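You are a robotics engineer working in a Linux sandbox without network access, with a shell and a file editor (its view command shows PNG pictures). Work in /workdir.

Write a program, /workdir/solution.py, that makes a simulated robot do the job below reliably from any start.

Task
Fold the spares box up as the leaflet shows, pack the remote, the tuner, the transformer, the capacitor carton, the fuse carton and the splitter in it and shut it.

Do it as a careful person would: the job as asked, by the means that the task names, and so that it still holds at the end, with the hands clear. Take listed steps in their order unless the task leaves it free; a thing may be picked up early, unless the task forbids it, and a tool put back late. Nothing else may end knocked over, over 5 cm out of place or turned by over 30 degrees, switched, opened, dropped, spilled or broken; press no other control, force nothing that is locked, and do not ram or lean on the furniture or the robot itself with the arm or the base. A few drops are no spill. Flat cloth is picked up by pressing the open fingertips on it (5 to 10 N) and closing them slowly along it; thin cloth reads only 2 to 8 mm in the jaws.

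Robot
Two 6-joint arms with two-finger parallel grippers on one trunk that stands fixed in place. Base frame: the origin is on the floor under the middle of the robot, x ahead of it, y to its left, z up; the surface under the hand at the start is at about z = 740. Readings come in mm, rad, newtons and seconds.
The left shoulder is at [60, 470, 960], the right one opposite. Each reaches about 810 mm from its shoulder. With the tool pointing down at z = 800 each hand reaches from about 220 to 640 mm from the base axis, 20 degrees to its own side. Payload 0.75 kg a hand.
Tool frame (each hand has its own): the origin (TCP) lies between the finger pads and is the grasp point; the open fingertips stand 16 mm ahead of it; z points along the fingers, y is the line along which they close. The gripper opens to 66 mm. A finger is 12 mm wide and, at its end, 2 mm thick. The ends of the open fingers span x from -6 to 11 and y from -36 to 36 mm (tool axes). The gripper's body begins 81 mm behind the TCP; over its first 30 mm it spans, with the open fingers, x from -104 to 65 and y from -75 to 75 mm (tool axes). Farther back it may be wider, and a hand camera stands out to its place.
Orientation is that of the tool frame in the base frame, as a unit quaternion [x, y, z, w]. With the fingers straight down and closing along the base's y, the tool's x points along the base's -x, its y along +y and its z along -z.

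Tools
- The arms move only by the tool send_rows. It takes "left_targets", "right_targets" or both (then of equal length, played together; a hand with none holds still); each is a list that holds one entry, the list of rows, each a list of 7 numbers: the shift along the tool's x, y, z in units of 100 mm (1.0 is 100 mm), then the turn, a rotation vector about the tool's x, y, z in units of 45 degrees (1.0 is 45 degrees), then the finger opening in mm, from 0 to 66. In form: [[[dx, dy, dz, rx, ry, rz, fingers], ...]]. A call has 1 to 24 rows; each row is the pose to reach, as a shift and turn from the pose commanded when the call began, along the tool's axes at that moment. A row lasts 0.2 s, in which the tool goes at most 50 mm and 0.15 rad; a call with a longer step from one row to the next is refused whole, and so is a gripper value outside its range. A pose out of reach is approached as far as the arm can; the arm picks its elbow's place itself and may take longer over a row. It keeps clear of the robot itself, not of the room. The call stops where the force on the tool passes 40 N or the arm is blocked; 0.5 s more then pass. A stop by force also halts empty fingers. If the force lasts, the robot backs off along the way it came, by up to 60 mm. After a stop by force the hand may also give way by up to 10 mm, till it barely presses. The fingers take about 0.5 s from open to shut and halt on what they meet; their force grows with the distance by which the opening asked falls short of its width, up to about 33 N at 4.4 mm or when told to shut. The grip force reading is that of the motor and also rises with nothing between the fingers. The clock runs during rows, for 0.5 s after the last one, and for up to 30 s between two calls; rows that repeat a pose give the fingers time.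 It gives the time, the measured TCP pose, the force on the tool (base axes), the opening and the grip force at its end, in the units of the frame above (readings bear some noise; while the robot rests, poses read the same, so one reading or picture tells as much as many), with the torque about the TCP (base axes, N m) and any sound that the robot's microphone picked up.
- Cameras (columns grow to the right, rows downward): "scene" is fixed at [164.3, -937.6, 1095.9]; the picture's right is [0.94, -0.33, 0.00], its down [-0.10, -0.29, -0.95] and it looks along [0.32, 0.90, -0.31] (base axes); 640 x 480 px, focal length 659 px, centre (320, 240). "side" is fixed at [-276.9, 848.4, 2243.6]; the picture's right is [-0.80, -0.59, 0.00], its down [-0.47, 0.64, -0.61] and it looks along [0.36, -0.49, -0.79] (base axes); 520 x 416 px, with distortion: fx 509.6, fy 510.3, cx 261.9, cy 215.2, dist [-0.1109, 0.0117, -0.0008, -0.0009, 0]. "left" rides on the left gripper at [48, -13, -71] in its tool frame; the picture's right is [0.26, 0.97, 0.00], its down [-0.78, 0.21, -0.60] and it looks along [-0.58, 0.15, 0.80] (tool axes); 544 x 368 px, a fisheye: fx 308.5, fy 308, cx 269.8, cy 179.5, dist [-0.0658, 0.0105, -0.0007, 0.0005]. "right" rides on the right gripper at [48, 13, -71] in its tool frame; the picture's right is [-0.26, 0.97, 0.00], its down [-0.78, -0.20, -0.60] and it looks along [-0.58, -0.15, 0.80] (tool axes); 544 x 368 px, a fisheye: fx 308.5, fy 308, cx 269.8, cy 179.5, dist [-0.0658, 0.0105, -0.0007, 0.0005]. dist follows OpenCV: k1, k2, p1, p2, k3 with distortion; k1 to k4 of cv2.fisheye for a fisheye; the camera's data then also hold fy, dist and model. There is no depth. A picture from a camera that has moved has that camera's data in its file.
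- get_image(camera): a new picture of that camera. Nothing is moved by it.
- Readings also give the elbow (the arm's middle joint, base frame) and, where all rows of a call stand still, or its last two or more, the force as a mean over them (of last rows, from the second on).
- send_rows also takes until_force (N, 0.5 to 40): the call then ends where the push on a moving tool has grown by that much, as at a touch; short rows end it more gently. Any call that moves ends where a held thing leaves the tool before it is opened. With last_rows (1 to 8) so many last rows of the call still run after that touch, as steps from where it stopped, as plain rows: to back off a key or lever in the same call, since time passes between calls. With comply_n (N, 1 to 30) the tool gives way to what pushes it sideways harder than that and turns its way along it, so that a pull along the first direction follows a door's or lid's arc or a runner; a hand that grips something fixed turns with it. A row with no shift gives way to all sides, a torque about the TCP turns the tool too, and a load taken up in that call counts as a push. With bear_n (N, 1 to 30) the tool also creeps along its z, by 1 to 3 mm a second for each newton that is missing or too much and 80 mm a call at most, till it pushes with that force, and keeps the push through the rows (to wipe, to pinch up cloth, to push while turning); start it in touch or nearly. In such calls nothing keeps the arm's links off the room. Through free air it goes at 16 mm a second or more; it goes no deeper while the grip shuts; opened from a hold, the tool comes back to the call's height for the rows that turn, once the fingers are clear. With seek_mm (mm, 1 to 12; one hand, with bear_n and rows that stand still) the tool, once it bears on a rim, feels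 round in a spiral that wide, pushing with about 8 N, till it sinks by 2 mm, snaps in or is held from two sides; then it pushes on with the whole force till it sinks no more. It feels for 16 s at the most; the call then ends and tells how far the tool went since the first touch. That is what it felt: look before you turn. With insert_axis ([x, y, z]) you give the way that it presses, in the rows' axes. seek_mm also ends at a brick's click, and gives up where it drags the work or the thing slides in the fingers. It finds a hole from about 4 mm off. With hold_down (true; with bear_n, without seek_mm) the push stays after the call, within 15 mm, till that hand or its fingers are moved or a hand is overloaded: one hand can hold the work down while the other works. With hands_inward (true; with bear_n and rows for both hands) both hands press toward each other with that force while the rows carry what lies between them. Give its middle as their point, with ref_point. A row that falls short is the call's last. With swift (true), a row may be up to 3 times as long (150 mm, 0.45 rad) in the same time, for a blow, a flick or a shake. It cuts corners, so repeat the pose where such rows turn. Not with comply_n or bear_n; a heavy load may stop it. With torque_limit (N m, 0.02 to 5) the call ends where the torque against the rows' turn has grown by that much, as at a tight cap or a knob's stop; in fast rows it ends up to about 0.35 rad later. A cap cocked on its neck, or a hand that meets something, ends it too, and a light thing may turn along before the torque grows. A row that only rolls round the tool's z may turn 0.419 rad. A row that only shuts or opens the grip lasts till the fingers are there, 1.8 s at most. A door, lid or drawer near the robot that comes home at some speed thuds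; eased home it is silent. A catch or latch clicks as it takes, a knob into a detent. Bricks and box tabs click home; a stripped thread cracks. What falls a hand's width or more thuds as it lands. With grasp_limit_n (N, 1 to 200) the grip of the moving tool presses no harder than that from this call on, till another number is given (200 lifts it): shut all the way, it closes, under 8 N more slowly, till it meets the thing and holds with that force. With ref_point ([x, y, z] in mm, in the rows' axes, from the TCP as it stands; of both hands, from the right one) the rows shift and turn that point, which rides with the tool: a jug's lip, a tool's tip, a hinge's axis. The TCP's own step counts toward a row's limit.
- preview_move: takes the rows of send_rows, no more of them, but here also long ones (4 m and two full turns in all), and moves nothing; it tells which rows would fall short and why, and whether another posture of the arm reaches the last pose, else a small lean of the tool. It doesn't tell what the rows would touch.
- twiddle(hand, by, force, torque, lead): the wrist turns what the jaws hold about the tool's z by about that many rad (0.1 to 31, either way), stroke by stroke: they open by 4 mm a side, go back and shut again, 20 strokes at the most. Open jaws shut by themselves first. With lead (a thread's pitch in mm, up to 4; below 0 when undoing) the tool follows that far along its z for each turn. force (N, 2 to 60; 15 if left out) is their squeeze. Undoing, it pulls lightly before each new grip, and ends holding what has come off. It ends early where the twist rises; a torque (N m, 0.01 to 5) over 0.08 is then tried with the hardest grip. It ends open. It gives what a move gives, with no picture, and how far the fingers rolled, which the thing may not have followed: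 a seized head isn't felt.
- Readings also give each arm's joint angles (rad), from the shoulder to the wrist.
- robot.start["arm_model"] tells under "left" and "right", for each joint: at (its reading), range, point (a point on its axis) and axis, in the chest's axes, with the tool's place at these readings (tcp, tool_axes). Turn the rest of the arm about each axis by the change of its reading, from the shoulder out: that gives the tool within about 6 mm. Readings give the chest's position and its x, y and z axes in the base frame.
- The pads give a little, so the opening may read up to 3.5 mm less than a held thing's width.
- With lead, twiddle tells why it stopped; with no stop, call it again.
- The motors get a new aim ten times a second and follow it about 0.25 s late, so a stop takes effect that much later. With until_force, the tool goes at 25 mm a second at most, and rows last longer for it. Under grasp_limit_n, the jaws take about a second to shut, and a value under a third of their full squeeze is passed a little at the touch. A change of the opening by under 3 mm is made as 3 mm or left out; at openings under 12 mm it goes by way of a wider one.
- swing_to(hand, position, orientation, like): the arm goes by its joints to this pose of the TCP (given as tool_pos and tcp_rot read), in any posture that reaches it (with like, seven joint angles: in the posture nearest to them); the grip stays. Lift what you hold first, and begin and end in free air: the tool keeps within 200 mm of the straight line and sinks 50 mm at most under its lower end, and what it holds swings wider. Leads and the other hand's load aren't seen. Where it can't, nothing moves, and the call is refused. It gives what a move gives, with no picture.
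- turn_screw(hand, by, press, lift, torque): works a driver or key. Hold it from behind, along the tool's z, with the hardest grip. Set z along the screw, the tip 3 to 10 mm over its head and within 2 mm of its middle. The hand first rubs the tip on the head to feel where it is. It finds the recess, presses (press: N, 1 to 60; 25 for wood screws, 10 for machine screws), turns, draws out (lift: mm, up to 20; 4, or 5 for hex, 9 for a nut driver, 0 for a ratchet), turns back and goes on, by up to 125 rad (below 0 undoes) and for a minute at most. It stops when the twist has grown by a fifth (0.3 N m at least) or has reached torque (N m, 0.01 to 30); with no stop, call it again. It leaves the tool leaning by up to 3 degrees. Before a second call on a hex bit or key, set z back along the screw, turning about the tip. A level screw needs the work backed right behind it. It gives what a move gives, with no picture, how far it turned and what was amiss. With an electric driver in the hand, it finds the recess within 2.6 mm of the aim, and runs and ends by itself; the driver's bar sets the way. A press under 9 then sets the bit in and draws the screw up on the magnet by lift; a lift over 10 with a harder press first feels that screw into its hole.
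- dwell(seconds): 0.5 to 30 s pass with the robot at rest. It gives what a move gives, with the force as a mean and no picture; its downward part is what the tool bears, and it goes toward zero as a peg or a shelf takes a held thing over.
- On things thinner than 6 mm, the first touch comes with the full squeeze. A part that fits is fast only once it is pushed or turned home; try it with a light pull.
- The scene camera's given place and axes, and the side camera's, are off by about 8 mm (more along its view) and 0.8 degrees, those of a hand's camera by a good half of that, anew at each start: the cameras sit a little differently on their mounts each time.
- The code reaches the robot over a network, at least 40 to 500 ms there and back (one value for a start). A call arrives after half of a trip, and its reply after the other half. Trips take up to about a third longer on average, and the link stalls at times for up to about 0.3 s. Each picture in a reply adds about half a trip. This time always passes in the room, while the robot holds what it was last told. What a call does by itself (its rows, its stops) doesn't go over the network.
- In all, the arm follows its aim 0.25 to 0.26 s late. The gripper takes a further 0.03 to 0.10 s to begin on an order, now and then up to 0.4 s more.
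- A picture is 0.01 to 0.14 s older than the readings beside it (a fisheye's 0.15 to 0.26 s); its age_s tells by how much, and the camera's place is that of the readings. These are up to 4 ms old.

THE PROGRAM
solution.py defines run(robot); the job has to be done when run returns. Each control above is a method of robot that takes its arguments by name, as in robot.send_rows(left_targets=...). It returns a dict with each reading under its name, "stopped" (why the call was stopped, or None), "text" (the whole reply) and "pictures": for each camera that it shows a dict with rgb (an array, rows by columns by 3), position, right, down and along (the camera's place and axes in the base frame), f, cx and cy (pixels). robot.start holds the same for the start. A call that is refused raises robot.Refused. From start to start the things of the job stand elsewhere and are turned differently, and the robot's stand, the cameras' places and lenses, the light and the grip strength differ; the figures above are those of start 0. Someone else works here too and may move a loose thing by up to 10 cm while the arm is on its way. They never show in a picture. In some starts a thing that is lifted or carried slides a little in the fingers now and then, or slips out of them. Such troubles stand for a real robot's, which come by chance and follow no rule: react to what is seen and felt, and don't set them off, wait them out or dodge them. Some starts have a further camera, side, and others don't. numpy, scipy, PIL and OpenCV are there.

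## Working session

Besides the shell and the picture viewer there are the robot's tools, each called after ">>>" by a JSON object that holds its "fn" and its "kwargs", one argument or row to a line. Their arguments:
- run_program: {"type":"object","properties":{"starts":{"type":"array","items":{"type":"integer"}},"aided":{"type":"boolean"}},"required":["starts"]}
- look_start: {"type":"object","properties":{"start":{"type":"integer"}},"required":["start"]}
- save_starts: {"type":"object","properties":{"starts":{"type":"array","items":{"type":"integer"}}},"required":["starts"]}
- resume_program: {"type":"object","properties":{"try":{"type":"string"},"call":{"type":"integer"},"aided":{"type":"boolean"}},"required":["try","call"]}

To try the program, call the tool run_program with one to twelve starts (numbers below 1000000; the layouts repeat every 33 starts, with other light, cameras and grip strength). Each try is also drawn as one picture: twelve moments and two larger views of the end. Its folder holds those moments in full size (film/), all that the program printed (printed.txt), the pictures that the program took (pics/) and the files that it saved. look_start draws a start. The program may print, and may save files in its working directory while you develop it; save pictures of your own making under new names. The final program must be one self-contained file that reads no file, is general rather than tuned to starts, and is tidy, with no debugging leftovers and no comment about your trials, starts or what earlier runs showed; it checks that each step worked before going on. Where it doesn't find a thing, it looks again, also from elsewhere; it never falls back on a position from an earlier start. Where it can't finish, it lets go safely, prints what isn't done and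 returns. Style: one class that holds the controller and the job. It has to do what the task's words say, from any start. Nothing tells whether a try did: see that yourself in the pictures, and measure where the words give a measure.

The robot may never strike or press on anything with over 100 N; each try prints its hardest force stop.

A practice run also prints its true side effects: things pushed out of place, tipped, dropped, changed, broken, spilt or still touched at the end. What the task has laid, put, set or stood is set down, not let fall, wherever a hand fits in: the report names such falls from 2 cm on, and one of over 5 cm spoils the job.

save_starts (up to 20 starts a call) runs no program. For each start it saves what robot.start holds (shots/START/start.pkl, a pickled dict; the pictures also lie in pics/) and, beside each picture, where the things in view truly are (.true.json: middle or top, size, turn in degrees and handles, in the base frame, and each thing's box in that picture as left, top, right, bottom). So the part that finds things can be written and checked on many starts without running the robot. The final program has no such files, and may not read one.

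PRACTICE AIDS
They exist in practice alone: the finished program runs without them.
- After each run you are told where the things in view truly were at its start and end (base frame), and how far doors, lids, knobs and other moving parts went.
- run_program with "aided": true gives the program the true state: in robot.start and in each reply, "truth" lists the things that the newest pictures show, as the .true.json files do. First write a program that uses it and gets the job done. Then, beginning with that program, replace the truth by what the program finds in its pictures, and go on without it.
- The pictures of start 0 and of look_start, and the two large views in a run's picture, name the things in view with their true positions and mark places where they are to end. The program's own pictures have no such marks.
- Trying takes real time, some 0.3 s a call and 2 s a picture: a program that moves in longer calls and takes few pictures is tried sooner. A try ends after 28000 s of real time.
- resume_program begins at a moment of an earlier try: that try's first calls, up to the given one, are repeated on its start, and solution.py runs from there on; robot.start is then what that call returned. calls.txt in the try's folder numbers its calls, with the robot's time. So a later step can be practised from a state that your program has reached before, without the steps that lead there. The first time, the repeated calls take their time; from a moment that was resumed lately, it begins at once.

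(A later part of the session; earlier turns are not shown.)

>>> {"fn": "run_program", "kwargs": {
  "starts": [1,2,3,5,8,12,15,18,26,27,30,31],
  "aided": true
}}

```text
start 1: the program ran to its end; ended at 485 s after 315 calls; force stops 0; side effects: none; picture: runs/050_start1/film.png
truly, at the start (base frame, mm): spares box middle [347.0, -124.0, 741.0], turned -4.0 degrees; remote middle [358.0, 314.0, 749.0], turned -103.0 degrees; spares box inside top [347.0, -122.0, 743.0], turned -4.0 degrees; tuner middle [378.0, -444.0, 748.0], turned 93.0 degrees; transformer middle [536.0, 244.0, 756.0], turned 135.0 degrees; capacitor carton middle [278.0, -457.0, 755.0], turned -43.0 degrees; fuse carton middle [531.0, -326.0, 751.0], turned 141.0 degrees; splitter middle [495.0, -488.0, 750.0], turned -156.0 degrees; spares box inner wall middle [336.0, -293.0, 741.0], turned to 0.0 degrees (shut 90.0, open 0.0); spares box wall top middle [338.0, -266.0, 741.0], turned to -0.0 degrees (shut 90.0, open 0.0); spares box front wall middle [339.0, -239.0, 741.0], turned to -0.0 degrees (shut 90.0, open 0.0); spares box left front ear middle [199.0, -232.0, 741.0], turned to -0.0 degrees (shut 90.0, open 0.0); spares box right front ear middle [480.0, -250.0, 741.0], turned to -0.0 degrees (shut 90.0, open 0.0); spares box back wall middle [354.0, -8.0, 741.0], turned to -0.0 degrees (shut 90.0, open 0.0); spares box left back ear middle [214.0, 0.0, 741.0], turned to 0.0 degrees (shut 90.0, open 0.0); spares box lid middle [361.0, 102.0, 741.0], turned to 0.0 degrees (shut 90.0, open 0.0)
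truly, at the end (base frame, mm): spares box middle [401.0, -59.0, 741.0], turned -5.0 degrees; remote middle [356.0, 334.0, 749.0], turned -91.0 degrees; spares box inside top [402.0, -57.0, 743.0], turned -5.0 degrees; tuner middle [378.0, -444.0, 748.0], turned 93.0 degrees; transformer middle [568.0, 281.0, 756.0], turned 149.0 degrees; capacitor carton middle [278.0, -457.0, 755.0], turned -43.0 degrees; fuse carton middle [531.0, -326.0, 751.0], turned 141.0 degrees; splitter middle [495.0, -488.0, 750.0], turned -156.0 degrees; spares box inner wall middle [393.0, -158.0, 797.0], turned to 45.6 degrees (shut 90.0, open 0.0); spares box wall top middle [391.0, -179.0, 782.0], turned to 55.0 degrees (shut 90.0, open 0.0); spares box front wall middle [392.0, -165.0, 760.0], turned to 51.0 degrees (shut 90.0, open 0.0); spares box lid middle [421.0, 167.0, 741.0], turned to 0.0 degrees (shut 90.0, open 0.0); spares box left front ear middle [306.0, -142.0, 767.0], turned to 85.6 degrees (shut 90.0, open 0.0); spares box back wall middle [411.0, 56.0, 741.0], turned to -0.0 degrees (shut 90.0, open 0.0); spares box right front ear middle [482.0, -157.0, 767.0], turned to 85.0 degrees (shut 90.0, open 0.0); spares box right back ear middle [499.0, 21.0, 767.0], turned to 90.4 degrees (shut 90.0, open 0.0)
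truly, parts that move: spares box inner wall turns from 90 (shut) to 0 (open) degrees: 0 at the start, 0 to 84.7 on the way, 45.6 at the end; spares box wall top turns from 90 (shut) to 0 (open) degrees: -0 at the start, -0 to 96.9 on the way, 55 at the end; spares box front wall turns from 90 (shut) to 0 (open) degrees: -0 at the start, -0 to 90.6 on the way, 51 at the end; spares box left front ear turns from 90 (shut) to 0 (open) degrees: -0 at the start, -28.9 to 149.8 on the way, 85.6 at the end; spares box right front ear turns from 90 (shut) to 0 (open) degrees: -0 at the start, -27.9 to 148.1 on the way, 85 at the end; spares box back wall turns from 90 (shut) to 0 (open) degrees: -0 at the start, -0.1 to 12.6 on the way, -0 at the end; spares box left back ear turns from 90 (shut) to 0 (open) degrees: 0 at the start, -28.8 to 153.2 on the way, 87.1 at the end; spares box lid turns from 90 (shut) to 0 (open) degrees: 0 at the start, -0.2 to 0 on the way, 0 at the end

start 2: the program ran to its end; ended at 1210 s after 646 calls; force stops 0; side effects: none; picture: runs/050_start2/film.png
truly, at the start (base frame, mm): spares box middle [384.0, -214.0, 741.0], turned -7.0 degrees; remote middle [397.0, 233.0, 749.0], turned 87.0 degrees; spares box inside top [384.0, -212.0, 743.0], turned -7.0 degrees; tuner middle [462.0, -595.0, 748.0], turned 75.0 degrees; transformer middle [533.0, 154.0, 756.0], turned -39.0 degrees; capacitor carton middle [264.0, -506.0, 755.0], turned -8.0 degrees; fuse carton middle [351.0, -464.0, 751.0], turned -107.0 degrees; splitter middle [361.0, -549.0, 750.0], turned -133.0 degrees; spares box left lid wing middle [281.0, 29.0, 741.0], turned to 0.0 degrees (shut 90.0, open 0.0); spares box left back ear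 middle [258.0, -83.0, 741.0], turned to 0.0 degrees (shut 90.0, open 0.0); spares box lid middle [411.0, 11.0, 741.0], turned to 0.0 degrees (shut 90.0, open 0.0); spares box back wall middle [398.0, -99.0, 741.0], turned to -0.0 degrees (shut 90.0, open 0.0); spares box left side middle [245.0, -197.0, 741.0], turned to 0.0 degrees (shut 90.0, open 0.0); spares box lid flap middle [423.0, 116.0, 741.0], turned to 0.0 degrees (shut 90.0, open 0.0); spares box right lid wing middle [541.0, -2.0, 741.0], turned to 0.0 degrees (shut 90.0, open 0.0); spares box inner wall middle [364.0, -383.0, 741.0], turned to 0.0 degrees (shut 90.0, open 0.0)
truly, at the end (base frame, mm): spares box middle [383.0, -97.0, 741.0], turned 0.0 degrees; remote middle [385.0, -34.0, 752.0], turned 91.0 degrees; spares box inside top [383.0, -95.0, 743.0], turned 0.0 degrees; tuner middle [441.0, -90.0, 751.0], turned -180.0 degrees; transformer middle [309.0, -87.0, 759.0], turned 0.0 degrees; capacitor carton middle [374.0, -87.0, 758.0], turned -1.0 degrees; fuse carton middle [346.0, -139.0, 754.0], turned 180.0 degrees; splitter middle [422.0, -134.0, 753.0], turned -178.0 degrees; spares box lid flap middle [381.0, 113.0, 926.0], turned to 74.7 degrees (shut 90.0, open 0.0); spares box lid middle [382.0, 82.0, 838.0], turned to 31.8 degrees (shut 90.0, open 0.0); spares box left lid wing middle [266.0, 67.0, 850.0], turned to 77.0 degrees (shut 90.0, open 0.0); spares box wall top middle [383.0, -185.0, 790.0], turned to 80.4 degrees (shut 90.0, open 0.0); spares box right lid wing middle [495.0, 69.0, 850.0], turned to 86.3 degrees (shut 90.0, open 0.0); spares box inner wall middle [383.0, -182.0, 767.0], turned to 98.6 degrees (shut 90.0, open 0.0); spares box front wall middle [383.0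, -189.0, 766.0], turned to 89.5 degrees (shut 90.0, open 0.0); spares box left front ear middle [296.0, -186.0, 766.0], turned to 89.8 degrees (shut 90.0, open 0.0)
truly, parts that move: spares box left lid wing turns from 90 (shut) to 0 (open) degrees: 0 at the start, -0.3 to 141.1 on the way, 77 at the end; spares box left back ear turns from 90 (shut) to 0 (open) degrees: 0 at the start, -24.1 to 153.6 on the way, 88.4 at the end; spares box lid turns from 90 (shut) to 0 (open) degrees: 0 at the start, -8.8 to 62.2 on the way, 31.8 at the end; spares box back wall turns from 90 (shut) to 0 (open) degrees: -0 at the start, -0.2 to 90.7 on the way, 29.3 at the end; spares box left side turns from 90 (shut) to 0 (open) degrees: 0 at the start, 0 to 144.7 on the way, 88.7 at the end; spares box lid flap turns from 90 (shut) to 0 (open) degrees: 0 at the start, -17 to 144.4 on the way, 74.7 at the end; spares box right lid wing turns from 90 (shut) to 0 (open) degrees: 0 at the start, 0 to 146.3 on the way, 86.3 at the end; spares box inner wall turns from 90 (shut) to 0 (open) degrees: 0 at the start, 0 to 109.7 on the way, 98.6 at the end

start 3: the program ran to its end; ended at 164 s after 101 calls; force stops 0; side effects: none; picture: runs/050_start3/film.png
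truly, at the start (base frame, mm): spares box middle [388.0, -42.0, 741.0], turned 36.0 degrees; remote middle [290.0, 436.0, 749.0], turned 148.0 degrees; spares box inside top [387.0, -40.0, 743.0], turned 36.0 degrees; tuner middle [494.0, -395.0, 748.0], turned -167.0 degrees; transformer middle [403.0, 400.0, 756.0], turned -56.0 degrees; capacitor carton middle [640.0, -279.0, 755.0], turned 169.0 degrees; fuse carton middle [323.0, -319.0, 751.0], turned 49.0 degrees; splitter middle [519.0, -326.0, 750.0], turned -154.0 degrees; spares box back wall middle [319.0, 52.0, 741.0], turned to -0.0 degrees (shut 90.0, open 0.0); spares box lid middle [254.0, 141.0, 741.0], turned to -0.0 degrees (shut 90.0, open 0.0); spares box left lid wing middle [147.0, 66.0, 741.0], turned to 0.0 degrees (shut 90.0, open 0.0); spares box left back ear middle [206.0, -32.0, 741.0], turned to 0.0 degrees (shut 90.0, open 0.0); reflector screen middle [420.0, -513.0, 785.0], turned -90.0 degrees; spares box right lid wing middle [357.0, 221.0, 741.0], turned to 0.0 degrees (shut 90.0, open 0.0); spares box left front ear middle [344.0, -219.0, 741.0], turned to 0.0 degrees (shut 90.0, open 0.0); spares box lid flap middle [191.0, 226.0, 741.0], turned to 0.0 degrees (shut 90.0, open 0.0)
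truly, at the end (base frame, mm): spares box middle [431.0, -42.0, 742.0], turned 18.0 degrees; remote middle [290.0, 436.0, 749.0], turned 148.0 degrees; spares box inside top [430.0, -40.0, 743.0], turned 18.0 degrees; tuner middle [494.0, -395.0, 748.0], turned -167.0 degrees; transformer middle [403.0, 400.0, 756.0], turned -56.0 degrees; capacitor carton middle [640.0, -279.0, 755.0], turned 169.0 degrees; fuse carton middle [323.0, -319.0, 751.0], turned 49.0 degrees; splitter middle [519.0, -326.0, 750.0], turned -154.0 degrees; spares box lid middle [363.0, 174.0, 741.0], turned to 0.0 degrees (shut 90.0, open 0.0); spares box back wall middle [396.0, 69.0, 742.0], turned to -0.0 degrees (shut 90.0, open 0.0); spares box left front ear middle [332.0, -196.0, 742.0], turned to 0.0 degrees (shut 90.0, open 0.0); spares box inner wall middle [482.0, -204.0, 742.0], turned to -0.0 degrees (shut 90.0, open 0.0); spares box wall top middle [474.0, -178.0, 742.0], turned to -0.0 degrees (shut 90.0, open 0.0); spares box front wall middle [466.0, -152.0, 742.0], turned to 0.0 degrees (shut 90.0, open 0.0); spares box right lid wing middle [487.0, 217.0, 742.0], turned to 0.3 degrees (shut 90.0, open 0.0); spares box right back ear middle [530.0, 110.0, 742.0], turned to 0.2 degrees (shut 90.0, open 0.0)
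truly, parts that move: spares box back wall turns from 90 (shut) to 0 (open) degrees: -0 at the start, -0 to -0 on the way, -0 at the end; spares box lid turns from 90 (shut) to 0 (open) degrees: -0 at the start, -0 to -0 on the way, 0 at the end; spares box left lid wing turns from 90 (shut) to 0 (open) degrees: 0 at the start, 0 to 0 on the way, 0 at the end; spares box left back ear turns from 90 (shut) to 0 (open) degrees: 0 at the start, 0 to 0 on the way, 0 at the end; spares box right lid wing turns from 90 (shut) to 0 (open) degrees: 0 at the start, 0 to 0.3 on the way, 0.3 at the end; spares box left front ear turns from 90 (shut) to 0 (open) degrees: 0 at the start, 0 to 0 on the way, 0 at the end; spares box lid flap turns from 90 (shut) to 0 (open) degrees: 0 at the start, 0 to 0 on the way, 0 at the end; spares box right back ear turns from 90 (shut) to 0 (open) degrees: 0 at the start, 0 to 0.2 on the way, 0.2 at the end

start 5: the program ran to its end; ended at 214 s after 122 calls; force stops 0; side effects: none; picture: runs/050_start5/film.png
truly, at the start (base frame, mm): spares box middle [403.0, -47.0, 741.0], turned 8.0 degrees; remote middle [493.0, 366.0, 749.0], turned -158.0 degrees; spares box inside top [403.0, -45.0, 743.0], turned 8.0 degrees; tuner middle [384.0, -293.0, 748.0], turned -155.0 degrees; transformer middle [599.0, 308.0, 756.0], turned 11.0 degrees; capacitor carton middle [394.0, -411.0, 755.0], turned 25.0 degrees; fuse carton middle [306.0, -383.0, 751.0], turned 114.0 degrees; splitter middle [474.0, -384.0, 750.0], turned -6.0 degrees; spares box back wall middle [387.0, 68.0, 741.0], turned to -0.0 degrees (shut 90.0, open 0.0); spares box left back ear middle [248.0, 48.0, 741.0], turned to 0.0 degrees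 (shut 90.0, open 0.0); spares box lid middle [372.0, 177.0, 741.0], turned to 0.0 degrees (shut 90.0, open 0.0); spares box left side middle [264.0, -66.0, 741.0], turned to 0.0 degrees (shut 90.0, open 0.0); spares box left lid wing middle [242.0, 162.0, 741.0], turned to 0.0 degrees (shut 90.0, open 0.0); spares box right back ear middle [527.0, 87.0, 741.0], turned to 0.0 degrees (shut 90.0, open 0.0); spares box inner wall middle [427.0, -215.0, 741.0], turned to -0.0 degrees (shut 90.0, open 0.0); spares box wall top middle [423.0, -189.0, 741.0], turned to -0.0 degrees (shut 90.0, open 0.0)
truly, at the end (base frame, mm): spares box middle [410.0, -58.0, 741.0], turned 4.0 degrees; remote middle [493.0, 375.0, 749.0], turned -92.0 degrees; spares box inside top [410.0, -56.0, 743.0], turned 4.0 degrees; tuner middle [296.0, -321.0, 748.0], turned -152.0 degrees; transformer middle [599.0, 308.0, 756.0], turned 11.0 degrees; capacitor carton middle [394.0, -411.0, 755.0], turned 25.0 degrees; fuse carton middle [306.0, -383.0, 751.0], turned 114.0 degrees; splitter middle [474.0, -384.0, 750.0], turned -6.0 degrees; spares box left side middle [269.0, -67.0, 742.0], turned to 0.0 degrees (shut 90.0, open 0.0); spares box right side middle [550.0, -49.0, 742.0], turned to 0.1 degrees (shut 90.0, open 0.0); spares box left front ear middle [277.0, -184.0, 742.0], turned to 0.0 degrees (shut 90.0, open 0.0); spares box left back ear middle [262.0, 48.0, 742.0], turned to 0.0 degrees (shut 90.0, open 0.0); spares box right back ear middle [543.0, 66.0, 742.0], turned to 0.1 degrees (shut 90.0, open 0.0); spares box right front ear middle [557.0, -166.0, 742.0], turned to 0.0 degrees (shut 90.0, open 0.0); spares box front wall middle [417.0, -173.0, 742.0], turned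 to 0.0 degrees (shut 90.0, open 0.0); spares box back wall middle [402.0, 58.0, 741.0], turned to 0.0 degrees (shut 90.0, open 0.0)
truly, parts that move: spares box back wall turns from 90 (shut) to 0 (open) degrees: -0 at the start, -0 to -0 on the way, 0 at the end; spares box left back ear turns from 90 (shut) to 0 (open) degrees: 0 at the start, 0 to 0 on the way, 0 at the end; spares box lid turns from 90 (shut) to 0 (open) degrees: 0 at the start, 0 to 0 on the way, -0 at the end; spares box left side turns from 90 (shut) to 0 (open) degrees: 0 at the start, 0 to 0 on the way, 0 at the end; spares box left lid wing turns from 90 (shut) to 0 (open) degrees: 0 at the start, 0 to 0.2 on the way, 0.2 at the end; spares box right back ear turns from 90 (shut) to 0 (open) degrees: 0 at the start, 0 to 0.1 on the way, 0.1 at the end; spares box inner wall turns from 90 (shut) to 0 (open) degrees: -0 at the start, -0 to -0 on the way, -0 at the end; spares box wall top turns from 90 (shut) to 0 (open) degrees: -0 at the start, -0 to -0 on the way, -0 at the end

start 8: the program ran to its end; ended at 211 s after 126 calls; force stops 0; side effects: none; picture: runs/050_start8/film.png
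truly, at the start (base frame, mm): spares box middle [316.0, -151.0, 741.0], turned 16.0 degrees; remote middle [389.0, 253.0, 749.0], turned -62.0 degrees; spares box inside top [315.0, -150.0, 743.0], turned 16.0 degrees; tuner middle [421.0, -396.0, 748.0], turned 79.0 degrees; transformer middle [426.0, 377.0, 756.0], turned 67.0 degrees; capacitor carton middle [224.0, -467.0, 755.0], turned 24.0 degrees; fuse carton middle [331.0, -444.0, 751.0], turned -160.0 degrees; splitter middle [516.0, -406.0, 750.0], turned 171.0 degrees; reflector screen middle [370.0, -613.0, 785.0], turned -90.0 degrees; spares box inner wall middle [362.0, -315.0, 741.0], turned to -0.0 degrees (shut 90.0, open 0.0); spares box wall top middle [354.0, -289.0, 741.0], turned to -0.0 degrees (shut 90.0, open 0.0); spares box front wall middle [347.0, -263.0, 741.0], turned to -0.0 degrees (shut 90.0, open 0.0); spares box lid middle [254.0, 66.0, 741.0], turned to -0.0 degrees (shut 90.0, open 0.0); spares box back wall middle [284.0, -40.0, 741.0], turned to -0.0 degrees (shut 90.0, open 0.0); spares box left front ear middle [212.0, -303.0, 741.0], turned to -0.0 degrees (shut 90.0, open 0.0); spares box right front ear middle [483.0, -226.0, 741.0], turned to -0.0 degrees (shut 90.0, open 0.0)
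truly, at the end (base frame, mm): spares box middle [332.0, -133.0, 741.0], turned 11.0 degrees; remote middle [541.0, 314.0, 749.0], turned -120.0 degrees; spares box inside top [332.0, -131.0, 743.0], turned 11.0 degrees; tuner middle [421.0, -396.0, 748.0], turned 79.0 degrees; transformer middle [426.0, 377.0, 756.0], turned 67.0 degrees; capacitor carton middle [224.0, -467.0, 755.0], turned 24.0 degrees; fuse carton middle [331.0, -444.0, 751.0], turned -160.0 degrees; splitter middle [516.0, -406.0, 750.0], turned 171.0 degrees; spares box front wall middle [355.0, -246.0, 742.0], turned to 0.0 degrees (shut 90.0, open 0.0); spares box wall top middle [360.0, -273.0, 742.0], turned to -0.0 degrees (shut 90.0, open 0.0); spares box right lid wing middle [415.0, 118.0, 742.0], turned to 0.0 degrees (shut 90.0, open 0.0); spares box inner wall middle [366.0, -299.0, 742.0], turned to -0.0 degrees (shut 90.0, open 0.0); spares box right front ear middle [493.0, -220.0, 742.0], turned to 0.0 degrees (shut 90.0, open 0.0); spares box lid middle [288.0, 89.0, 742.0], turned to -0.0 degrees (shut 90.0, open 0.0); spares box right back ear middle [447.0, 8.0, 742.0], turned to 0.1 degrees (shut 90.0, open 0.0); spares box lid flap middle [267.0, 193.0, 742.0], turned to 0.1 degrees (shut 90.0, open 0.0)
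truly, parts that move: spares box inner wall turns from 90 (shut) to 0 (open) degrees: -0 at the start, -0 to -0 on the way, -0 at the end; spares box wall top turns from 90 (shut) to 0 (open) degrees: -0 at the start, -0 to -0 on the way, -0 at the end; spares box front wall turns from 90 (shut) to 0 (open) degrees: -0 at the start, -0 to -0 on the way, 0 at the end; spares box lid turns from 90 (shut) to 0 (open) degrees: -0 at the start, -0.2 to -0 on the way, -0 at the end; spares box back wall turns from 90 (shut) to 0 (open) degrees: -0 at the start, -0 to 0.2 on the way, 0 at the end; spares box left front ear turns from 90 (shut) to 0 (open) degrees: -0 at the start, -0 to -0 on the way, -0 at the end; spares box right front ear turns from 90 (shut) to 0 (open) degrees: -0 at the start, -0 to -0 on the way, 0 at the end; spares box lid flap turns from 90 (shut) to 0 (open) degrees: 0 at the start, 0 to 0.1 on the way, 0.1 at the end

start 12: the program ran to its end; ended at 968 s after 596 calls; force stops 0; side effects: none; picture: runs/050_start12/film.png
truly, at the start (base frame, mm): spares box middle [359.0, -201.0, 741.0], turned -18.0 degrees; remote middle [321.0, 299.0, 749.0], turned -69.0 degrees; spares box inside top [360.0, -199.0, 743.0], turned -18.0 degrees; tuner middle [573.0, -398.0, 748.0], turned 83.0 degrees; transformer middle [532.0, 214.0, 756.0], turned 60.0 degrees; capacitor carton middle [531.0, -509.0, 755.0], turned 27.0 degrees; fuse carton middle [271.0, -455.0, 751.0], turned -47.0 degrees; splitter middle [403.0, -477.0, 750.0], turned -145.0 degrees; spares box left back ear middle [262.0, -48.0, 741.0], turned to 0.0 degrees (shut 90.0, open 0.0); spares box left lid wing middle [307.0, 58.0, 741.0], turned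 to 0.0 degrees (shut 90.0, open 0.0); spares box back wall middle [395.0, -91.0, 741.0], turned to -0.0 degrees (shut 90.0, open 0.0); spares box left side middle [225.0, -157.0, 741.0], turned to 0.0 degrees (shut 90.0, open 0.0); spares box inner wall middle [306.0, -363.0, 741.0], turned to 0.0 degrees (shut 90.0, open 0.0); spares box wall top middle [314.0, -337.0, 741.0], turned to -0.0 degrees (shut 90.0, open 0.0); spares box lid middle [430.0, 14.0, 741.0], turned to 0.0 degrees (shut 90.0, open 0.0); spares box front wall middle [323.0, -311.0, 741.0], turned to -0.0 degrees (shut 90.0, open 0.0)
truly, at the end (base frame, mm): spares box middle [385.0, -69.0, 741.0], turned -1.0 degrees; remote middle [389.0, -4.0, 752.0], turned -90.0 degrees; spares box inside top [385.0, -67.0, 743.0], turned -1.0 degrees; tuner middle [455.0, -65.0, 751.0], turned -1.0 degrees; transformer middle [312.0, -61.0, 759.0], turned 1.0 degrees; capacitor carton middle [378.0, -59.0, 758.0], turned -4.0 degrees; fuse carton middle [352.0, -113.0, 754.0], turned -3.0 degrees; splitter middle [424.0, -110.0, 753.0], turned -179.0 degrees; spares box lid flap middle [387.0, 108.0, 947.0], turned to 75.8 degrees (shut 90.0, open 0.0); spares box lid middle [386.0, 90.0, 856.0], turned to 21.4 degrees (shut 90.0, open 0.0); spares box left lid wing middle [271.0, 75.0, 866.0], turned to 81.3 degrees (shut 90.0, open 0.0); spares box right lid wing middle [500.0, 73.0, 866.0], turned to 84.6 degrees (shut 90.0, open 0.0); spares box wall top middle [384.0, -157.0, 790.0], turned to 80.5 degrees (shut 90.0, open 0.0); spares box front wall middle [384.0, -161.0, 766.0], turned to 89.5 degrees (shut 90.0, open 0.0); spares box inner wall middle [384.0, -154.0, 767.0], turned to 98.6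 degrees (shut 90.0, open 0.0); spares box left front ear middle [296.0, -157.0, 766.0], turned to 89.6 degrees (shut 90.0, open 0.0)
truly, parts that move: spares box left back ear turns from 90 (shut) to 0 (open) degrees: 0 at the start, -35.8 to 152.6 on the way, 87.3 at the end; spares box left lid wing turns from 90 (shut) to 0 (open) degrees: 0 at the start, 0 to 138.1 on the way, 81.3 at the end; spares box back wall turns from 90 (shut) to 0 (open) degrees: -0 at the start, -0.1 to 90.6 on the way, 49.7 at the end; spares box left side turns from 90 (shut) to 0 (open) degrees: 0 at the start, 0 to 148.6 on the way, 88.8 at the end; spares box inner wall turns from 90 (shut) to 0 (open) degrees: 0 at the start, 0 to 109.8 on the way, 98.6 at the end; spares box wall top turns from 90 (shut) to 0 (open) degrees: -0 at the start, -0 to 86.8 on the way, 80.5 at the end; spares box lid turns from 90 (shut) to 0 (open) degrees: 0 at the start, -10.2 to 43.5 on the way, 21.4 at the end; spares box front wall turns from 90 (shut) to 0 (open) degrees: -0 at the start, -0 to 90.6 on the way, 89.5 at the end

start 15: the program ran to its end; ended at 430 s after 265 calls; force stops 0; side effects: none; picture: runs/050_start15/film.png
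truly, at the start (base frame, mm): spares box middle [321.0, -183.0, 741.0], turned -18.0 degrees; remote middle [341.0, 280.0, 749.0], turned -2.0 degrees; spares box inside top [322.0, -181.0, 743.0], turned -18.0 degrees; tuner middle [352.0, -506.0, 748.0], turned -127.0 degrees; transformer middle [527.0, 197.0, 756.0], turned -7.0 degrees; capacitor carton middle [476.0, -397.0, 755.0], turned -121.0 degrees; fuse carton middle [235.0, -402.0, 751.0], turned 79.0 degrees; splitter middle [261.0, -475.0, 750.0], turned 151.0 degrees; spares box left back ear middle [223.0, -31.0, 741.0], turned to 0.0 degrees (shut 90.0, open 0.0); spares box back wall middle [357.0, -73.0, 741.0], turned to -0.0 degrees (shut 90.0, open 0.0); spares box left side middle [187.0, -140.0, 741.0], turned to 0.0 degrees (shut 90.0, open 0.0); spares box left lid wing middle [267.0, 75.0, 741.0], turned to 0.0 degrees (shut 90.0, open 0.0); spares box lid middle [390.0, 33.0, 741.0], turned to 0.0 degrees (shut 90.0, open 0.0); reflector screen middle [370.0, -613.0, 785.0], turned -90.0 degrees; spares box right back ear middle [490.0, -116.0, 741.0], turned to 0.0 degrees (shut 90.0, open 0.0); spares box inner wall middle [270.0, -345.0, 741.0], turned to 0.0 degrees (shut 90.0, open 0.0)
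truly, at the end (base frame, mm): spares box middle [397.0, -50.0, 742.0], turned -3.0 degrees; remote middle [335.0, 334.0, 749.0], turned 91.0 degrees; spares box inside top [397.0, -48.0, 743.0], turned -3.0 degrees; tuner middle [352.0, -506.0, 748.0], turned -127.0 degrees; transformer middle [566.0, 278.0, 756.0], turned -29.0 degrees; capacitor carton middle [476.0, -397.0, 755.0], turned -121.0 degrees; fuse carton middle [303.0, -425.0, 751.0], turned 150.0 degrees; splitter middle [261.0, -475.0, 750.0], turned 151.0 degrees; spares box right back ear middle [536.0, 54.0, 764.0], turned to -36.7 degrees (shut 90.0, open 0.0); spares box left front ear middle [301.0, -135.0, 770.0], turned to 87.3 degrees (shut 90.0, open 0.0); spares box front wall middle [392.0, -165.0, 742.0], turned to 0.0 degrees (shut 90.0, open 0.0); spares box wall top middle [390.0, -193.0, 742.0], turned to -0.0 degrees (shut 90.0, open 0.0); spares box right side middle [515.0, -55.0, 766.0], turned to 85.7 degrees (shut 90.0, open 0.0); spares box right front ear middle [482.0, -143.0, 768.0], turned to 86.7 degrees (shut 90.0, open 0.0); spares box left side middle [276.0, -44.0, 765.0], turned to 80.4 degrees (shut 90.0, open 0.0); spares box inner wall middle [389.0, -219.0, 742.0], turned to -0.0 degrees (shut 90.0, open 0.0)
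truly, parts that move: spares box left back ear turns from 90 (shut) to 0 (open) degrees: 0 at the start, -44.3 to 153.9 on the way, 88 at the end; spares box back wall turns from 90 (shut) to 0 (open) degrees: -0 at the start, -0 to 12.7 on the way, -0 at the end; spares box left side turns from 90 (shut) to 0 (open) degrees: 0 at the start, 0 to 150.8 on the way, 80.4 at the end; spares box left lid wing turns from 90 (shut) to 0 (open) degrees: 0 at the start, 0 to 1.4 on the way, 1.3 at the end; spares box lid turns from 90 (shut) to 0 (open) degrees: 0 at the start, -0.4 to 0 on the way, 0 at the end; spares box right back ear turns from 90 (shut) to 0 (open) degrees: 0 at the start, -70.3 to 0.3 on the way, -36.7 at the end; spares box inner wall turns from 90 (shut) to 0 (open) degrees: 0 at the start, 0 to 0 on the way, -0 at the end; spares box wall top turns from 90 (shut) to 0 (open) degrees: -0 at the start, -0 to -0 on the way, -0 at the end

start 18: the program ran to its end; ended at 410 s after 236 calls; force stops 0; side effects: none; picture: runs/050_start18/film.png
truly, at the start (base frame, mm): spares box middle [353.0, -72.0, 741.0], turned -10.0 degrees; remote middle [396.0, 430.0, 749.0], turned -149.0 degrees; spares box inside top [353.0, -70.0, 743.0], turned -10.0 degrees; tuner middle [224.0, -361.0, 748.0], turned -150.0 degrees; transformer middle [523.0, 287.0, 756.0], turned -169.0 degrees; capacitor carton middle [407.0, -355.0, 755.0], turned 159.0 degrees; fuse carton middle [499.0, -334.0, 751.0], turned 97.0 degrees; splitter middle [372.0, -445.0, 750.0], turned 151.0 degrees; spares box right front ear middle [471.0, -212.0, 741.0], turned to -0.0 degrees (shut 90.0, open 0.0); spares box inner wall middle [324.0,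 -240.0, 741.0], turned to 0.0 degrees (shut 90.0, open 0.0); spares box wall top middle [328.0, -213.0, 741.0], turned to -0.0 degrees (shut 90.0, open 0.0); spares box front wall middle [333.0, -186.0, 741.0], turned to -0.0 degrees (shut 90.0, open 0.0); spares box right side middle [491.0, -96.0, 741.0], turned to 0.0 degrees (shut 90.0, open 0.0); spares box left back ear middle [234.0, 65.0, 741.0], turned to 0.0 degrees (shut 90.0, open 0.0); reflector screen middle [370.0, -563.0, 785.0], turned -90.0 degrees; spares box back wall middle [373.0, 42.0, 741.0], turned to -0.0 degrees (shut 90.0, open 0.0)
truly, at the end (base frame, mm): spares box middle [391.0, -56.0, 741.0], turned -4.0 degrees; remote middle [396.0, 430.0, 749.0], turned -149.0 degrees; spares box inside top [391.0, -54.0, 743.0], turned -4.0 degrees; tuner middle [224.0, -361.0, 748.0], turned -150.0 degrees; transformer middle [536.0, 302.0, 756.0], turned 147.0 degrees; capacitor carton middle [407.0, -355.0, 755.0], turned 159.0 degrees; fuse carton middle [499.0, -334.0, 751.0], turned 97.0 degrees; splitter middle [372.0, -445.0, 750.0], turned 151.0 degrees; spares box right back ear middle [533.0, 44.0, 764.0], turned to -37.2 degrees (shut 90.0, open 0.0); spares box left front ear middle [293.0, -139.0, 770.0], turned to 86.5 degrees (shut 90.0, open 0.0); spares box front wall middle [383.0, -171.0, 742.0], turned to 0.1 degrees (shut 90.0, open 0.0); spares box right side middle [509.0, -64.0, 766.0], turned to 86.1 degrees (shut 90.0, open 0.0); spares box wall top middle [381.0, -198.0, 742.0], turned to 0.0 degrees (shut 90.0, open 0.0); spares box right front ear middle [473.0, -152.0, 767.0], turned to 86.3 degrees (shut 90.0, open 0.0); spares box left side middle [271.0, -47.0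, 765.0], turned to 80.6 degrees (shut 90.0, open 0.0); spares box inner wall middle [379.0, -225.0, 742.0], turned to 0.0 degrees (shut 90.0, open 0.0)
truly, parts that move: spares box right front ear turns from 90 (shut) to 0 (open) degrees: -0 at the start, -70.1 to 150.8 on the way, 86.3 at the end; spares box inner wall turns from 90 (shut) to 0 (open) degrees: 0 at the start, 0 to 0 on the way, 0 at the end; spares box wall top turns from 90 (shut) to 0 (open) degrees: -0 at the start, -0 to -0 on the way, 0 at the end; spares box front wall turns from 90 (shut) to 0 (open) degrees: -0 at the start, -0 to 1.8 on the way, 0.1 at the end; spares box right side turns from 90 (shut) to 0 (open) degrees: 0 at the start, -0.1 to 158.7 on the way, 86.1 at the end; spares box left back ear turns from 90 (shut) to 0 (open) degrees: 0 at the start, -28.2 to 155.3 on the way, 89.1 at the end; spares box back wall turns from 90 (shut) to 0 (open) degrees: -0 at the start, -0.6 to 12.9 on the way, -0 at the end; spares box lid flap turns from 90 (shut) to 0 (open) degrees: 0 at the start, 0 to 5.6 on the way, 0.6 at the end

start 26: the program ran to its end; ended at 162 s after 98 calls; force stops 0; side effects: none; picture: runs/050_start26/film.png
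truly, at the start (base frame, mm): spares box middle [296.0, -77.0, 741.0], turned -5.0 degrees; remote middle [387.0, 341.0, 749.0], turned -77.0 degrees; spares box inside top [297.0, -76.0, 743.0], turned -5.0 degrees; tuner middle [518.0, -327.0, 748.0], turned -144.0 degrees; transformer middle [521.0, 325.0, 756.0], turned -177.0 degrees; capacitor carton middle [394.0, -416.0, 755.0], turned -106.0 degrees; fuse carton middle [297.0, -460.0, 751.0], turned -67.0 degrees; splitter middle [310.0, -384.0, 750.0], turned 132.0 degrees; spares box right front ear middle [426.0, -207.0, 741.0], turned to -0.0 degrees (shut 90.0, open 0.0); spares box inner wall middle [281.0, -247.0, 741.0], turned to 0.0 degrees (shut 90.0, open 0.0); reflector screen middle [370.0, -613.0, 785.0], turned -90.0 degrees; spares box wall top middle [284.0, -220.0, 741.0], turned to -0.0 degrees (shut 90.0, open 0.0); spares box back wall middle [307.0, 38.0, 741.0], turned to -0.0 degrees (shut 90.0, open 0.0); spares box front wall middle [286.0, -193.0, 741.0], turned to -0.0 degrees (shut 90.0, open 0.0); spares box left back ear middle [167.0, 50.0, 741.0], turned to 0.0 degrees (shut 90.0, open 0.0); spares box lid middle [316.0, 148.0, 741.0], turned to 0.0 degrees (shut 90.0, open 0.0)
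truly, at the end (base frame, mm): spares box middle [409.0, -51.0, 742.0], turned 2.0 degrees; remote middle [387.0, 341.0, 749.0], turned -77.0 degrees; spares box inside top [409.0, -49.0, 743.0], turned 2.0 degrees; tuner middle [518.0, -327.0, 748.0], turned -144.0 degrees; transformer middle [526.0, 321.0, 756.0], turned 150.0 degrees; capacitor carton middle [394.0, -416.0, 755.0], turned -106.0 degrees; fuse carton middle [297.0, -460.0, 751.0], turned -67.0 degrees; splitter middle [310.0, -384.0, 750.0], turned 132.0 degrees; spares box right side middle [550.0, -46.0, 742.0], turned to 0.2 degrees (shut 90.0, open 0.0); spares box left side middle [269.0, -56.0, 742.0], turned to 0.1 degrees (shut 90.0, open 0.0); spares box right front ear middle [554.0, -164.0, 742.0], turned to 0.2 degrees (shut 90.0, open 0.0); spares box left front ear middle [273.0, -173.0, 742.0], turned to 0.1 degrees (shut 90.0, open 0.0); spares box right back ear middle [546.0, 69.0, 742.0], turned to 0.2 degrees (shut 90.0, open 0.0); spares box left back ear middle [265.0, 59.0, 742.0], turned to 0.2 degrees (shut 90.0, open 0.0); box leaflet middle [708.0, -47.0, 873.0], turned -98.0 degrees; spares box front wall middle [413.0, -167.0, 742.0], turned to 0.1 degrees (shut 90.0, open 0.0)
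truly, parts that move: spares box right front ear turns from 90 (shut) to 0 (open) degrees: -0 at the start, -0 to 0.2 on the way, 0.2 at the end; spares box inner wall turns from 90 (shut) to 0 (open) degrees: 0 at the start, 0 to 0 on the way, -0 at the end; spares box wall top turns from 90 (shut) to 0 (open) degrees: -0 at the start, -0 to -0 on the way, -0 at the end; spares box back wall turns from 90 (shut) to 0 (open) degrees: -0 at the start, -0 to -0 on the way, -0 at the end; spares box front wall turns from 90 (shut) to 0 (open) degrees: -0 at the start, -0 to 0.1 on the way, 0.1 at the end; spares box left back ear turns from 90 (shut) to 0 (open) degrees: 0 at the start, 0 to 0.2 on the way, 0.2 at the end; spares box lid turns from 90 (shut) to 0 (open) degrees: 0 at the start, 0 to 0 on the way, 0 at the end; spares box lid flap turns from 90 (shut) to 0 (open) degrees: 0 at the start, 0 to 0 on the way, 0 at the end

start 27: the program ran to its end; ended at 184 s after 103 calls; force stops 0; side effects: none; picture: runs/050_start27/film.png
truly, at the start (base frame, mm): spares box middle [378.0, -19.0, 741.0], turned 18.0 degrees; remote middle [482.0, 452.0, 749.0], turned 104.0 degrees; spares box inside top [377.0, -17.0, 743.0], turned 18.0 degrees; tuner middle [492.0, -372.0, 748.0], turned -43.0 degrees; transformer middle [513.0, 362.0, 756.0], turned -134.0 degrees; capacitor carton middle [400.0, -389.0, 755.0], turned 80.0 degrees; fuse carton middle [663.0, -108.0, 751.0], turned -157.0 degrees; splitter middle [296.0, -300.0, 750.0], turned 65.0 degrees; spares box back wall middle [341.0, 91.0, 741.0], turned to -0.0 degrees (shut 90.0, open 0.0); spares box right back ear middle [475.0, 135.0, 741.0], turned to 0.0 degrees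 (shut 90.0, open 0.0); spares box lid middle [306.0, 196.0, 741.0], turned to 0.0 degrees (shut 90.0, open 0.0); spares box right lid wing middle [429.0, 240.0, 741.0], turned to 0.0 degrees (shut 90.0, open 0.0); spares box wall top middle [423.0, -154.0, 741.0], turned to -0.0 degrees (shut 90.0, open 0.0); spares box inner wall middle [432.0, -180.0, 741.0], turned to -0.0 degrees (shut 90.0, open 0.0); spares box front wall middle [415.0, -128.0, 741.0], turned to -0.0 degrees (shut 90.0, open 0.0); spares box left front ear middle [282.0, -175.0, 741.0], turned to -0.0 degrees (shut 90.0, open 0.0)
truly, at the end (base frame, mm): spares box middle [414.0, -55.0, 741.0], turned 3.0 degrees; remote middle [482.0, 452.0, 749.0], turned 104.0 degrees; spares box inside top [414.0, -54.0, 743.0], turned 3.0 degrees; tuner middle [492.0, -372.0, 748.0], turned -43.0 degrees; transformer middle [513.0, 362.0, 756.0], turned -134.0 degrees; capacitor carton middle [400.0, -389.0, 755.0], turned 80.0 degrees; fuse carton middle [663.0, -108.0, 751.0], turned -157.0 degrees; splitter middle [296.0, -300.0, 750.0], turned 65.0 degrees; spares box right side middle [555.0, -49.0, 742.0], turned to 0.1 degrees (shut 90.0, open 0.0); spares box left side middle [274.0, -62.0, 742.0], turned to 0.1 degrees (shut 90.0, open 0.0); spares box right front ear middle [560.0, -166.0, 742.0], turned to 0.0 degrees (shut 90.0, open 0.0); spares box left front ear middle [279.0, -179.0, 742.0], turned to 0.0 degrees (shut 90.0, open 0.0); spares box right back ear middle [549.0, 66.0, 742.0], turned to 0.2 degrees (shut 90.0, open 0.0); spares box left back ear middle [269.0, 53.0, 742.0], turned to 0.2 degrees (shut 90.0, open 0.0); spares box front wall middle [420.0, -171.0, 742.0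], turned to 0.0 degrees (shut 90.0, open 0.0); spares box back wall middle [409.0, 60.0, 741.0], turned to -0.0 degrees (shut 90.0, open 0.0)
truly, parts that move: spares box back wall turns from 90 (shut) to 0 (open) degrees: -0 at the start, -0 to -0 on the way, -0 at the end; spares box right back ear turns from 90 (shut) to 0 (open) degrees: 0 at the start, 0 to 0.2 on the way, 0.2 at the end; spares box lid turns from 90 (shut) to 0 (open) degrees: 0 at the start, 0 to 0 on the way, -0 at the end; spares box right lid wing turns from 90 (shut) to 0 (open) degrees: 0 at the start, 0 to 0.2 on the way, 0.2 at the end; spares box wall top turns from 90 (shut) to 0 (open) degrees: -0 at the start, -0 to -0 on the way, -0 at the end; spares box inner wall turns from 90 (shut) to 0 (open) degrees: -0 at the start, -0 to -0 on the way, -0 at the end; spares box front wall turns from 90 (shut) to 0 (open) degrees: -0 at the start, -0 to -0 on the way, 0 at the end; spares box left front ear turns from 90 (shut) to 0 (open) degrees: -0 at the start, -0 to -0 on the way, 0 at the end

start 30: the program ran to its end; ended at 1001 s after 637 calls; force stops 0; side effects: none; picture: runs/050_start30/film.png
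truly, at the start (base frame, mm): spares box middle [364.0, -224.0, 741.0], turned 6.0 degrees; remote middle [274.0, 259.0, 749.0], turned -52.0 degrees; spares box inside top [363.0, -223.0, 743.0], turned 6.0 degrees; tuner middle [373.0, -571.0, 748.0], turned -151.0 degrees; transformer middle [390.0, 178.0, 756.0], turned -126.0 degrees; capacitor carton middle [292.0, -620.0, 755.0], turned 59.0 degrees; fuse carton middle [303.0, -501.0, 751.0], turned 174.0 degrees; splitter middle [439.0, -474.0, 750.0], turned 29.0 degrees; spares box lid middle [340.0, 1.0, 741.0], turned to 0.0 degrees (shut 90.0, open 0.0); spares box left lid wing middle [210.0, -9.0, 741.0], turned to 0.0 degrees (shut 90.0, open 0.0); spares box back wall middle [352.0, -109.0, 741.0], turned to -0.0 degrees (shut 90.0, open 0.0); spares box left back ear middle [212.0, -124.0, 741.0], turned to 0.0 degrees (shut 90.0, open 0.0); spares box lid flap middle [329.0, 106.0, 741.0], turned to 0.0 degrees (shut 90.0, open 0.0); spares box right lid wing middle [470.0, 18.0, 741.0], turned to 0.0 degrees (shut 90.0, open 0.0); spares box left side middle [224.0, -239.0, 741.0], turned to 0.0 degrees (shut 90.0, open 0.0); spares box right back ear middle [491.0, -95.0, 741.0], turned to 0.0 degrees (shut 90.0, open 0.0)
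truly, at the end (base frame, mm): spares box middle [380.0, -62.0, 741.0], turned 2.0 degrees; remote middle [377.0, -2.0, 752.0], turned -88.0 degrees; spares box inside top [380.0, -61.0, 743.0], turned 2.0 degrees; tuner middle [438.0, -56.0, 751.0], turned -179.0 degrees; transformer middle [305.0, -60.0, 759.0], turned 95.0 degrees; capacitor carton middle [373.0, -51.0, 758.0], turned 179.0 degrees; fuse carton middle [347.0, -105.0, 754.0], turned -178.0 degrees; splitter middle [414.0, -105.0, 753.0], turned 2.0 degrees; spares box lid flap middle [375.0, 117.0, 948.0], turned to 70.3 degrees (shut 90.0, open 0.0); spares box lid middle [375.0, 97.0, 855.0], turned to 21.0 degrees (shut 90.0, open 0.0); spares box left lid wing middle [259.0, 79.0, 865.0], turned to 75.8 degrees (shut 90.0, open 0.0); spares box right lid wing middle [489.0, 85.0, 866.0], turned to 86.0 degrees (shut 90.0, open 0.0); spares box wall top middle [383.0, -151.0, 790.0], turned to 80.9 degrees (shut 90.0, open 0.0); spares box front wall middle [383.0, -154.0, 766.0], turned to 89.5 degrees (shut 90.0, open 0.0); spares box inner wall middle [383.0, -147.0, 767.0], turned to 98.2 degrees (shut 90.0, open 0.0); spares box left front ear middle [295.0, -153.0, 766.0], turned to 89.8 degrees (shut 90.0, open 0.0)
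truly, parts that move: spares box lid turns from 90 (shut) to 0 (open) degrees: 0 at the start, -8.3 to 42.2 on the way, 21 at the end; spares box left lid wing turns from 90 (shut) to 0 (open) degrees: 0 at the start, 0 to 140.9 on the way, 75.8 at the end; spares box back wall turns from 90 (shut) to 0 (open) degrees: -0 at the start, -0.1 to 90.7 on the way, 51.8 at the end; spares box left back ear turns from 90 (shut) to 0 (open) degrees: 0 at the start, -24.1 to 156.4 on the way, 89.3 at the end; spares box lid flap turns from 90 (shut) to 0 (open) degrees: 0 at the start, -16.5 to 138.4 on the way, 70.3 at the end; spares box right lid wing turns from 90 (shut) to 0 (open) degrees: 0 at the start, 0 to 146.4 on the way, 86 at the end; spares box left side turns from 90 (shut) to 0 (open) degrees: 0 at the start, 0 to 144.8 on the way, 90.3 at the end; spares box right back ear turns from 90 (shut) to 0 (open) degrees: 0 at the start, -51.7 to 158.3 on the way, 90.2 at the end

start 31: the program ran to its end; ended at 357 s after 227 calls; force stops 0; side effects: none; picture: runs/050_start31/film.png
truly, at the start (base frame, mm): spares box middle [357.0, -119.0, 741.0], turned -17.0 degrees; remote middle [414.0, 305.0, 749.0], turned -98.0 degrees; spares box inside top [358.0, -118.0, 743.0], turned -17.0 degrees; tuner middle [447.0, -365.0, 748.0], turned -132.0 degrees; transformer middle [343.0, 387.0, 756.0], turned -63.0 degrees; capacitor carton middle [346.0, -432.0, 755.0], turned -155.0 degrees; fuse carton middle [362.0, -517.0, 751.0], turned 133.0 degrees; splitter middle [219.0, -353.0, 750.0], turned -44.0 degrees; spares box left back ear middle [256.0, 31.0, 741.0], turned to 0.0 degrees (shut 90.0, open 0.0); spares box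 left side middle [223.0, -79.0, 741.0], turned to 0.0 degrees (shut 90.0, open 0.0); spares box back wall middle [391.0, -8.0, 741.0], turned to -0.0 degrees (shut 90.0, open 0.0); reflector screen middle [370.0, -613.0, 785.0], turned -90.0 degrees; spares box left lid wing middle [298.0, 138.0, 741.0], turned to 0.0 degrees (shut 90.0, open 0.0); spares box lid middle [422.0, 98.0, 741.0], turned to 0.0 degrees (shut 90.0, open 0.0); spares box left front ear middle [189.0, -191.0, 741.0], turned to -0.0 degrees (shut 90.0, open 0.0); spares box front wall middle [324.0, -230.0, 741.0], turned to -0.0 degrees (shut 90.0, open 0.0)
truly, at the end (base frame, mm): spares box middle [400.0, -49.0, 741.0], turned -4.0 degrees; remote middle [459.0, 333.0, 749.0], turned -88.0 degrees; spares box inside top [400.0, -48.0, 743.0], turned -4.0 degrees; tuner middle [447.0, -365.0, 748.0], turned -132.0 degrees; transformer middle [343.0, 387.0, 756.0], turned -63.0 degrees; capacitor carton middle [346.0, -432.0, 755.0], turned -155.0 degrees; fuse carton middle [362.0, -517.0, 751.0], turned 133.0 degrees; splitter middle [219.0, -353.0, 750.0], turned -44.0 degrees; spares box inner wall middle [388.0, -219.0, 742.0], turned to 0.0 degrees (shut 90.0, open 0.0); spares box lid middle [414.0, 177.0, 742.0], turned to -0.0 degrees (shut 90.0, open 0.0); spares box wall top middle [390.0, -192.0, 742.0], turned to 0.0 degrees (shut 90.0, open 0.0); spares box right front ear middle [483.0, -145.0, 768.0], turned to 87.1 degrees (shut 90.0, open 0.0); spares box front wall middle [392.0, -165.0, 742.0], turned to 0.0 degrees (shut 90.0, open 0.0); spares box back wall middle [407.0, 66.0, 742.0], turned to 0.0 degrees (shut 90.0, open 0.0); spares box left front ear middle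 [302.0, -134.0, 770.0], turned to 84.8 degrees (shut 90.0, open 0.0); spares box left back ear middle [312.0, 46.0, 770.0], turned to 87.9 degrees (shut 90.0, open 0.0)
truly, parts that move: spares box left back ear turns from 90 (shut) to 0 (open) degrees: 0 at the start, -30.9 to 154.2 on the way, 87.9 at the end; spares box left side turns from 90 (shut) to 0 (open) degrees: 0 at the start, 0 to 147.5 on the way, 80.5 at the end; spares box back wall turns from 90 (shut) to 0 (open) degrees: -0 at the start, -0 to 12.8 on the way, 0 at the end; spares box left lid wing turns from 90 (shut) to 0 (open) degrees: 0 at the start, 0 to 1.4 on the way, 1.3 at the end; spares box lid turns from 90 (shut) to 0 (open) degrees: 0 at the start, -0.3 to 0 on the way, -0 at the end; spares box left front ear turns from 90 (shut) to 0 (open) degrees: -0 at the start, -31 to 148.9 on the way, 84.8 at the end; spares box front wall turns from 90 (shut) to 0 (open) degrees: -0 at the start, -0 to 1.7 on the way, 0 at the end; spares box inner wall turns from 90 (shut) to 0 (open) degrees: 0 at the start, 0 to 0 on the way, 0 at the end
```

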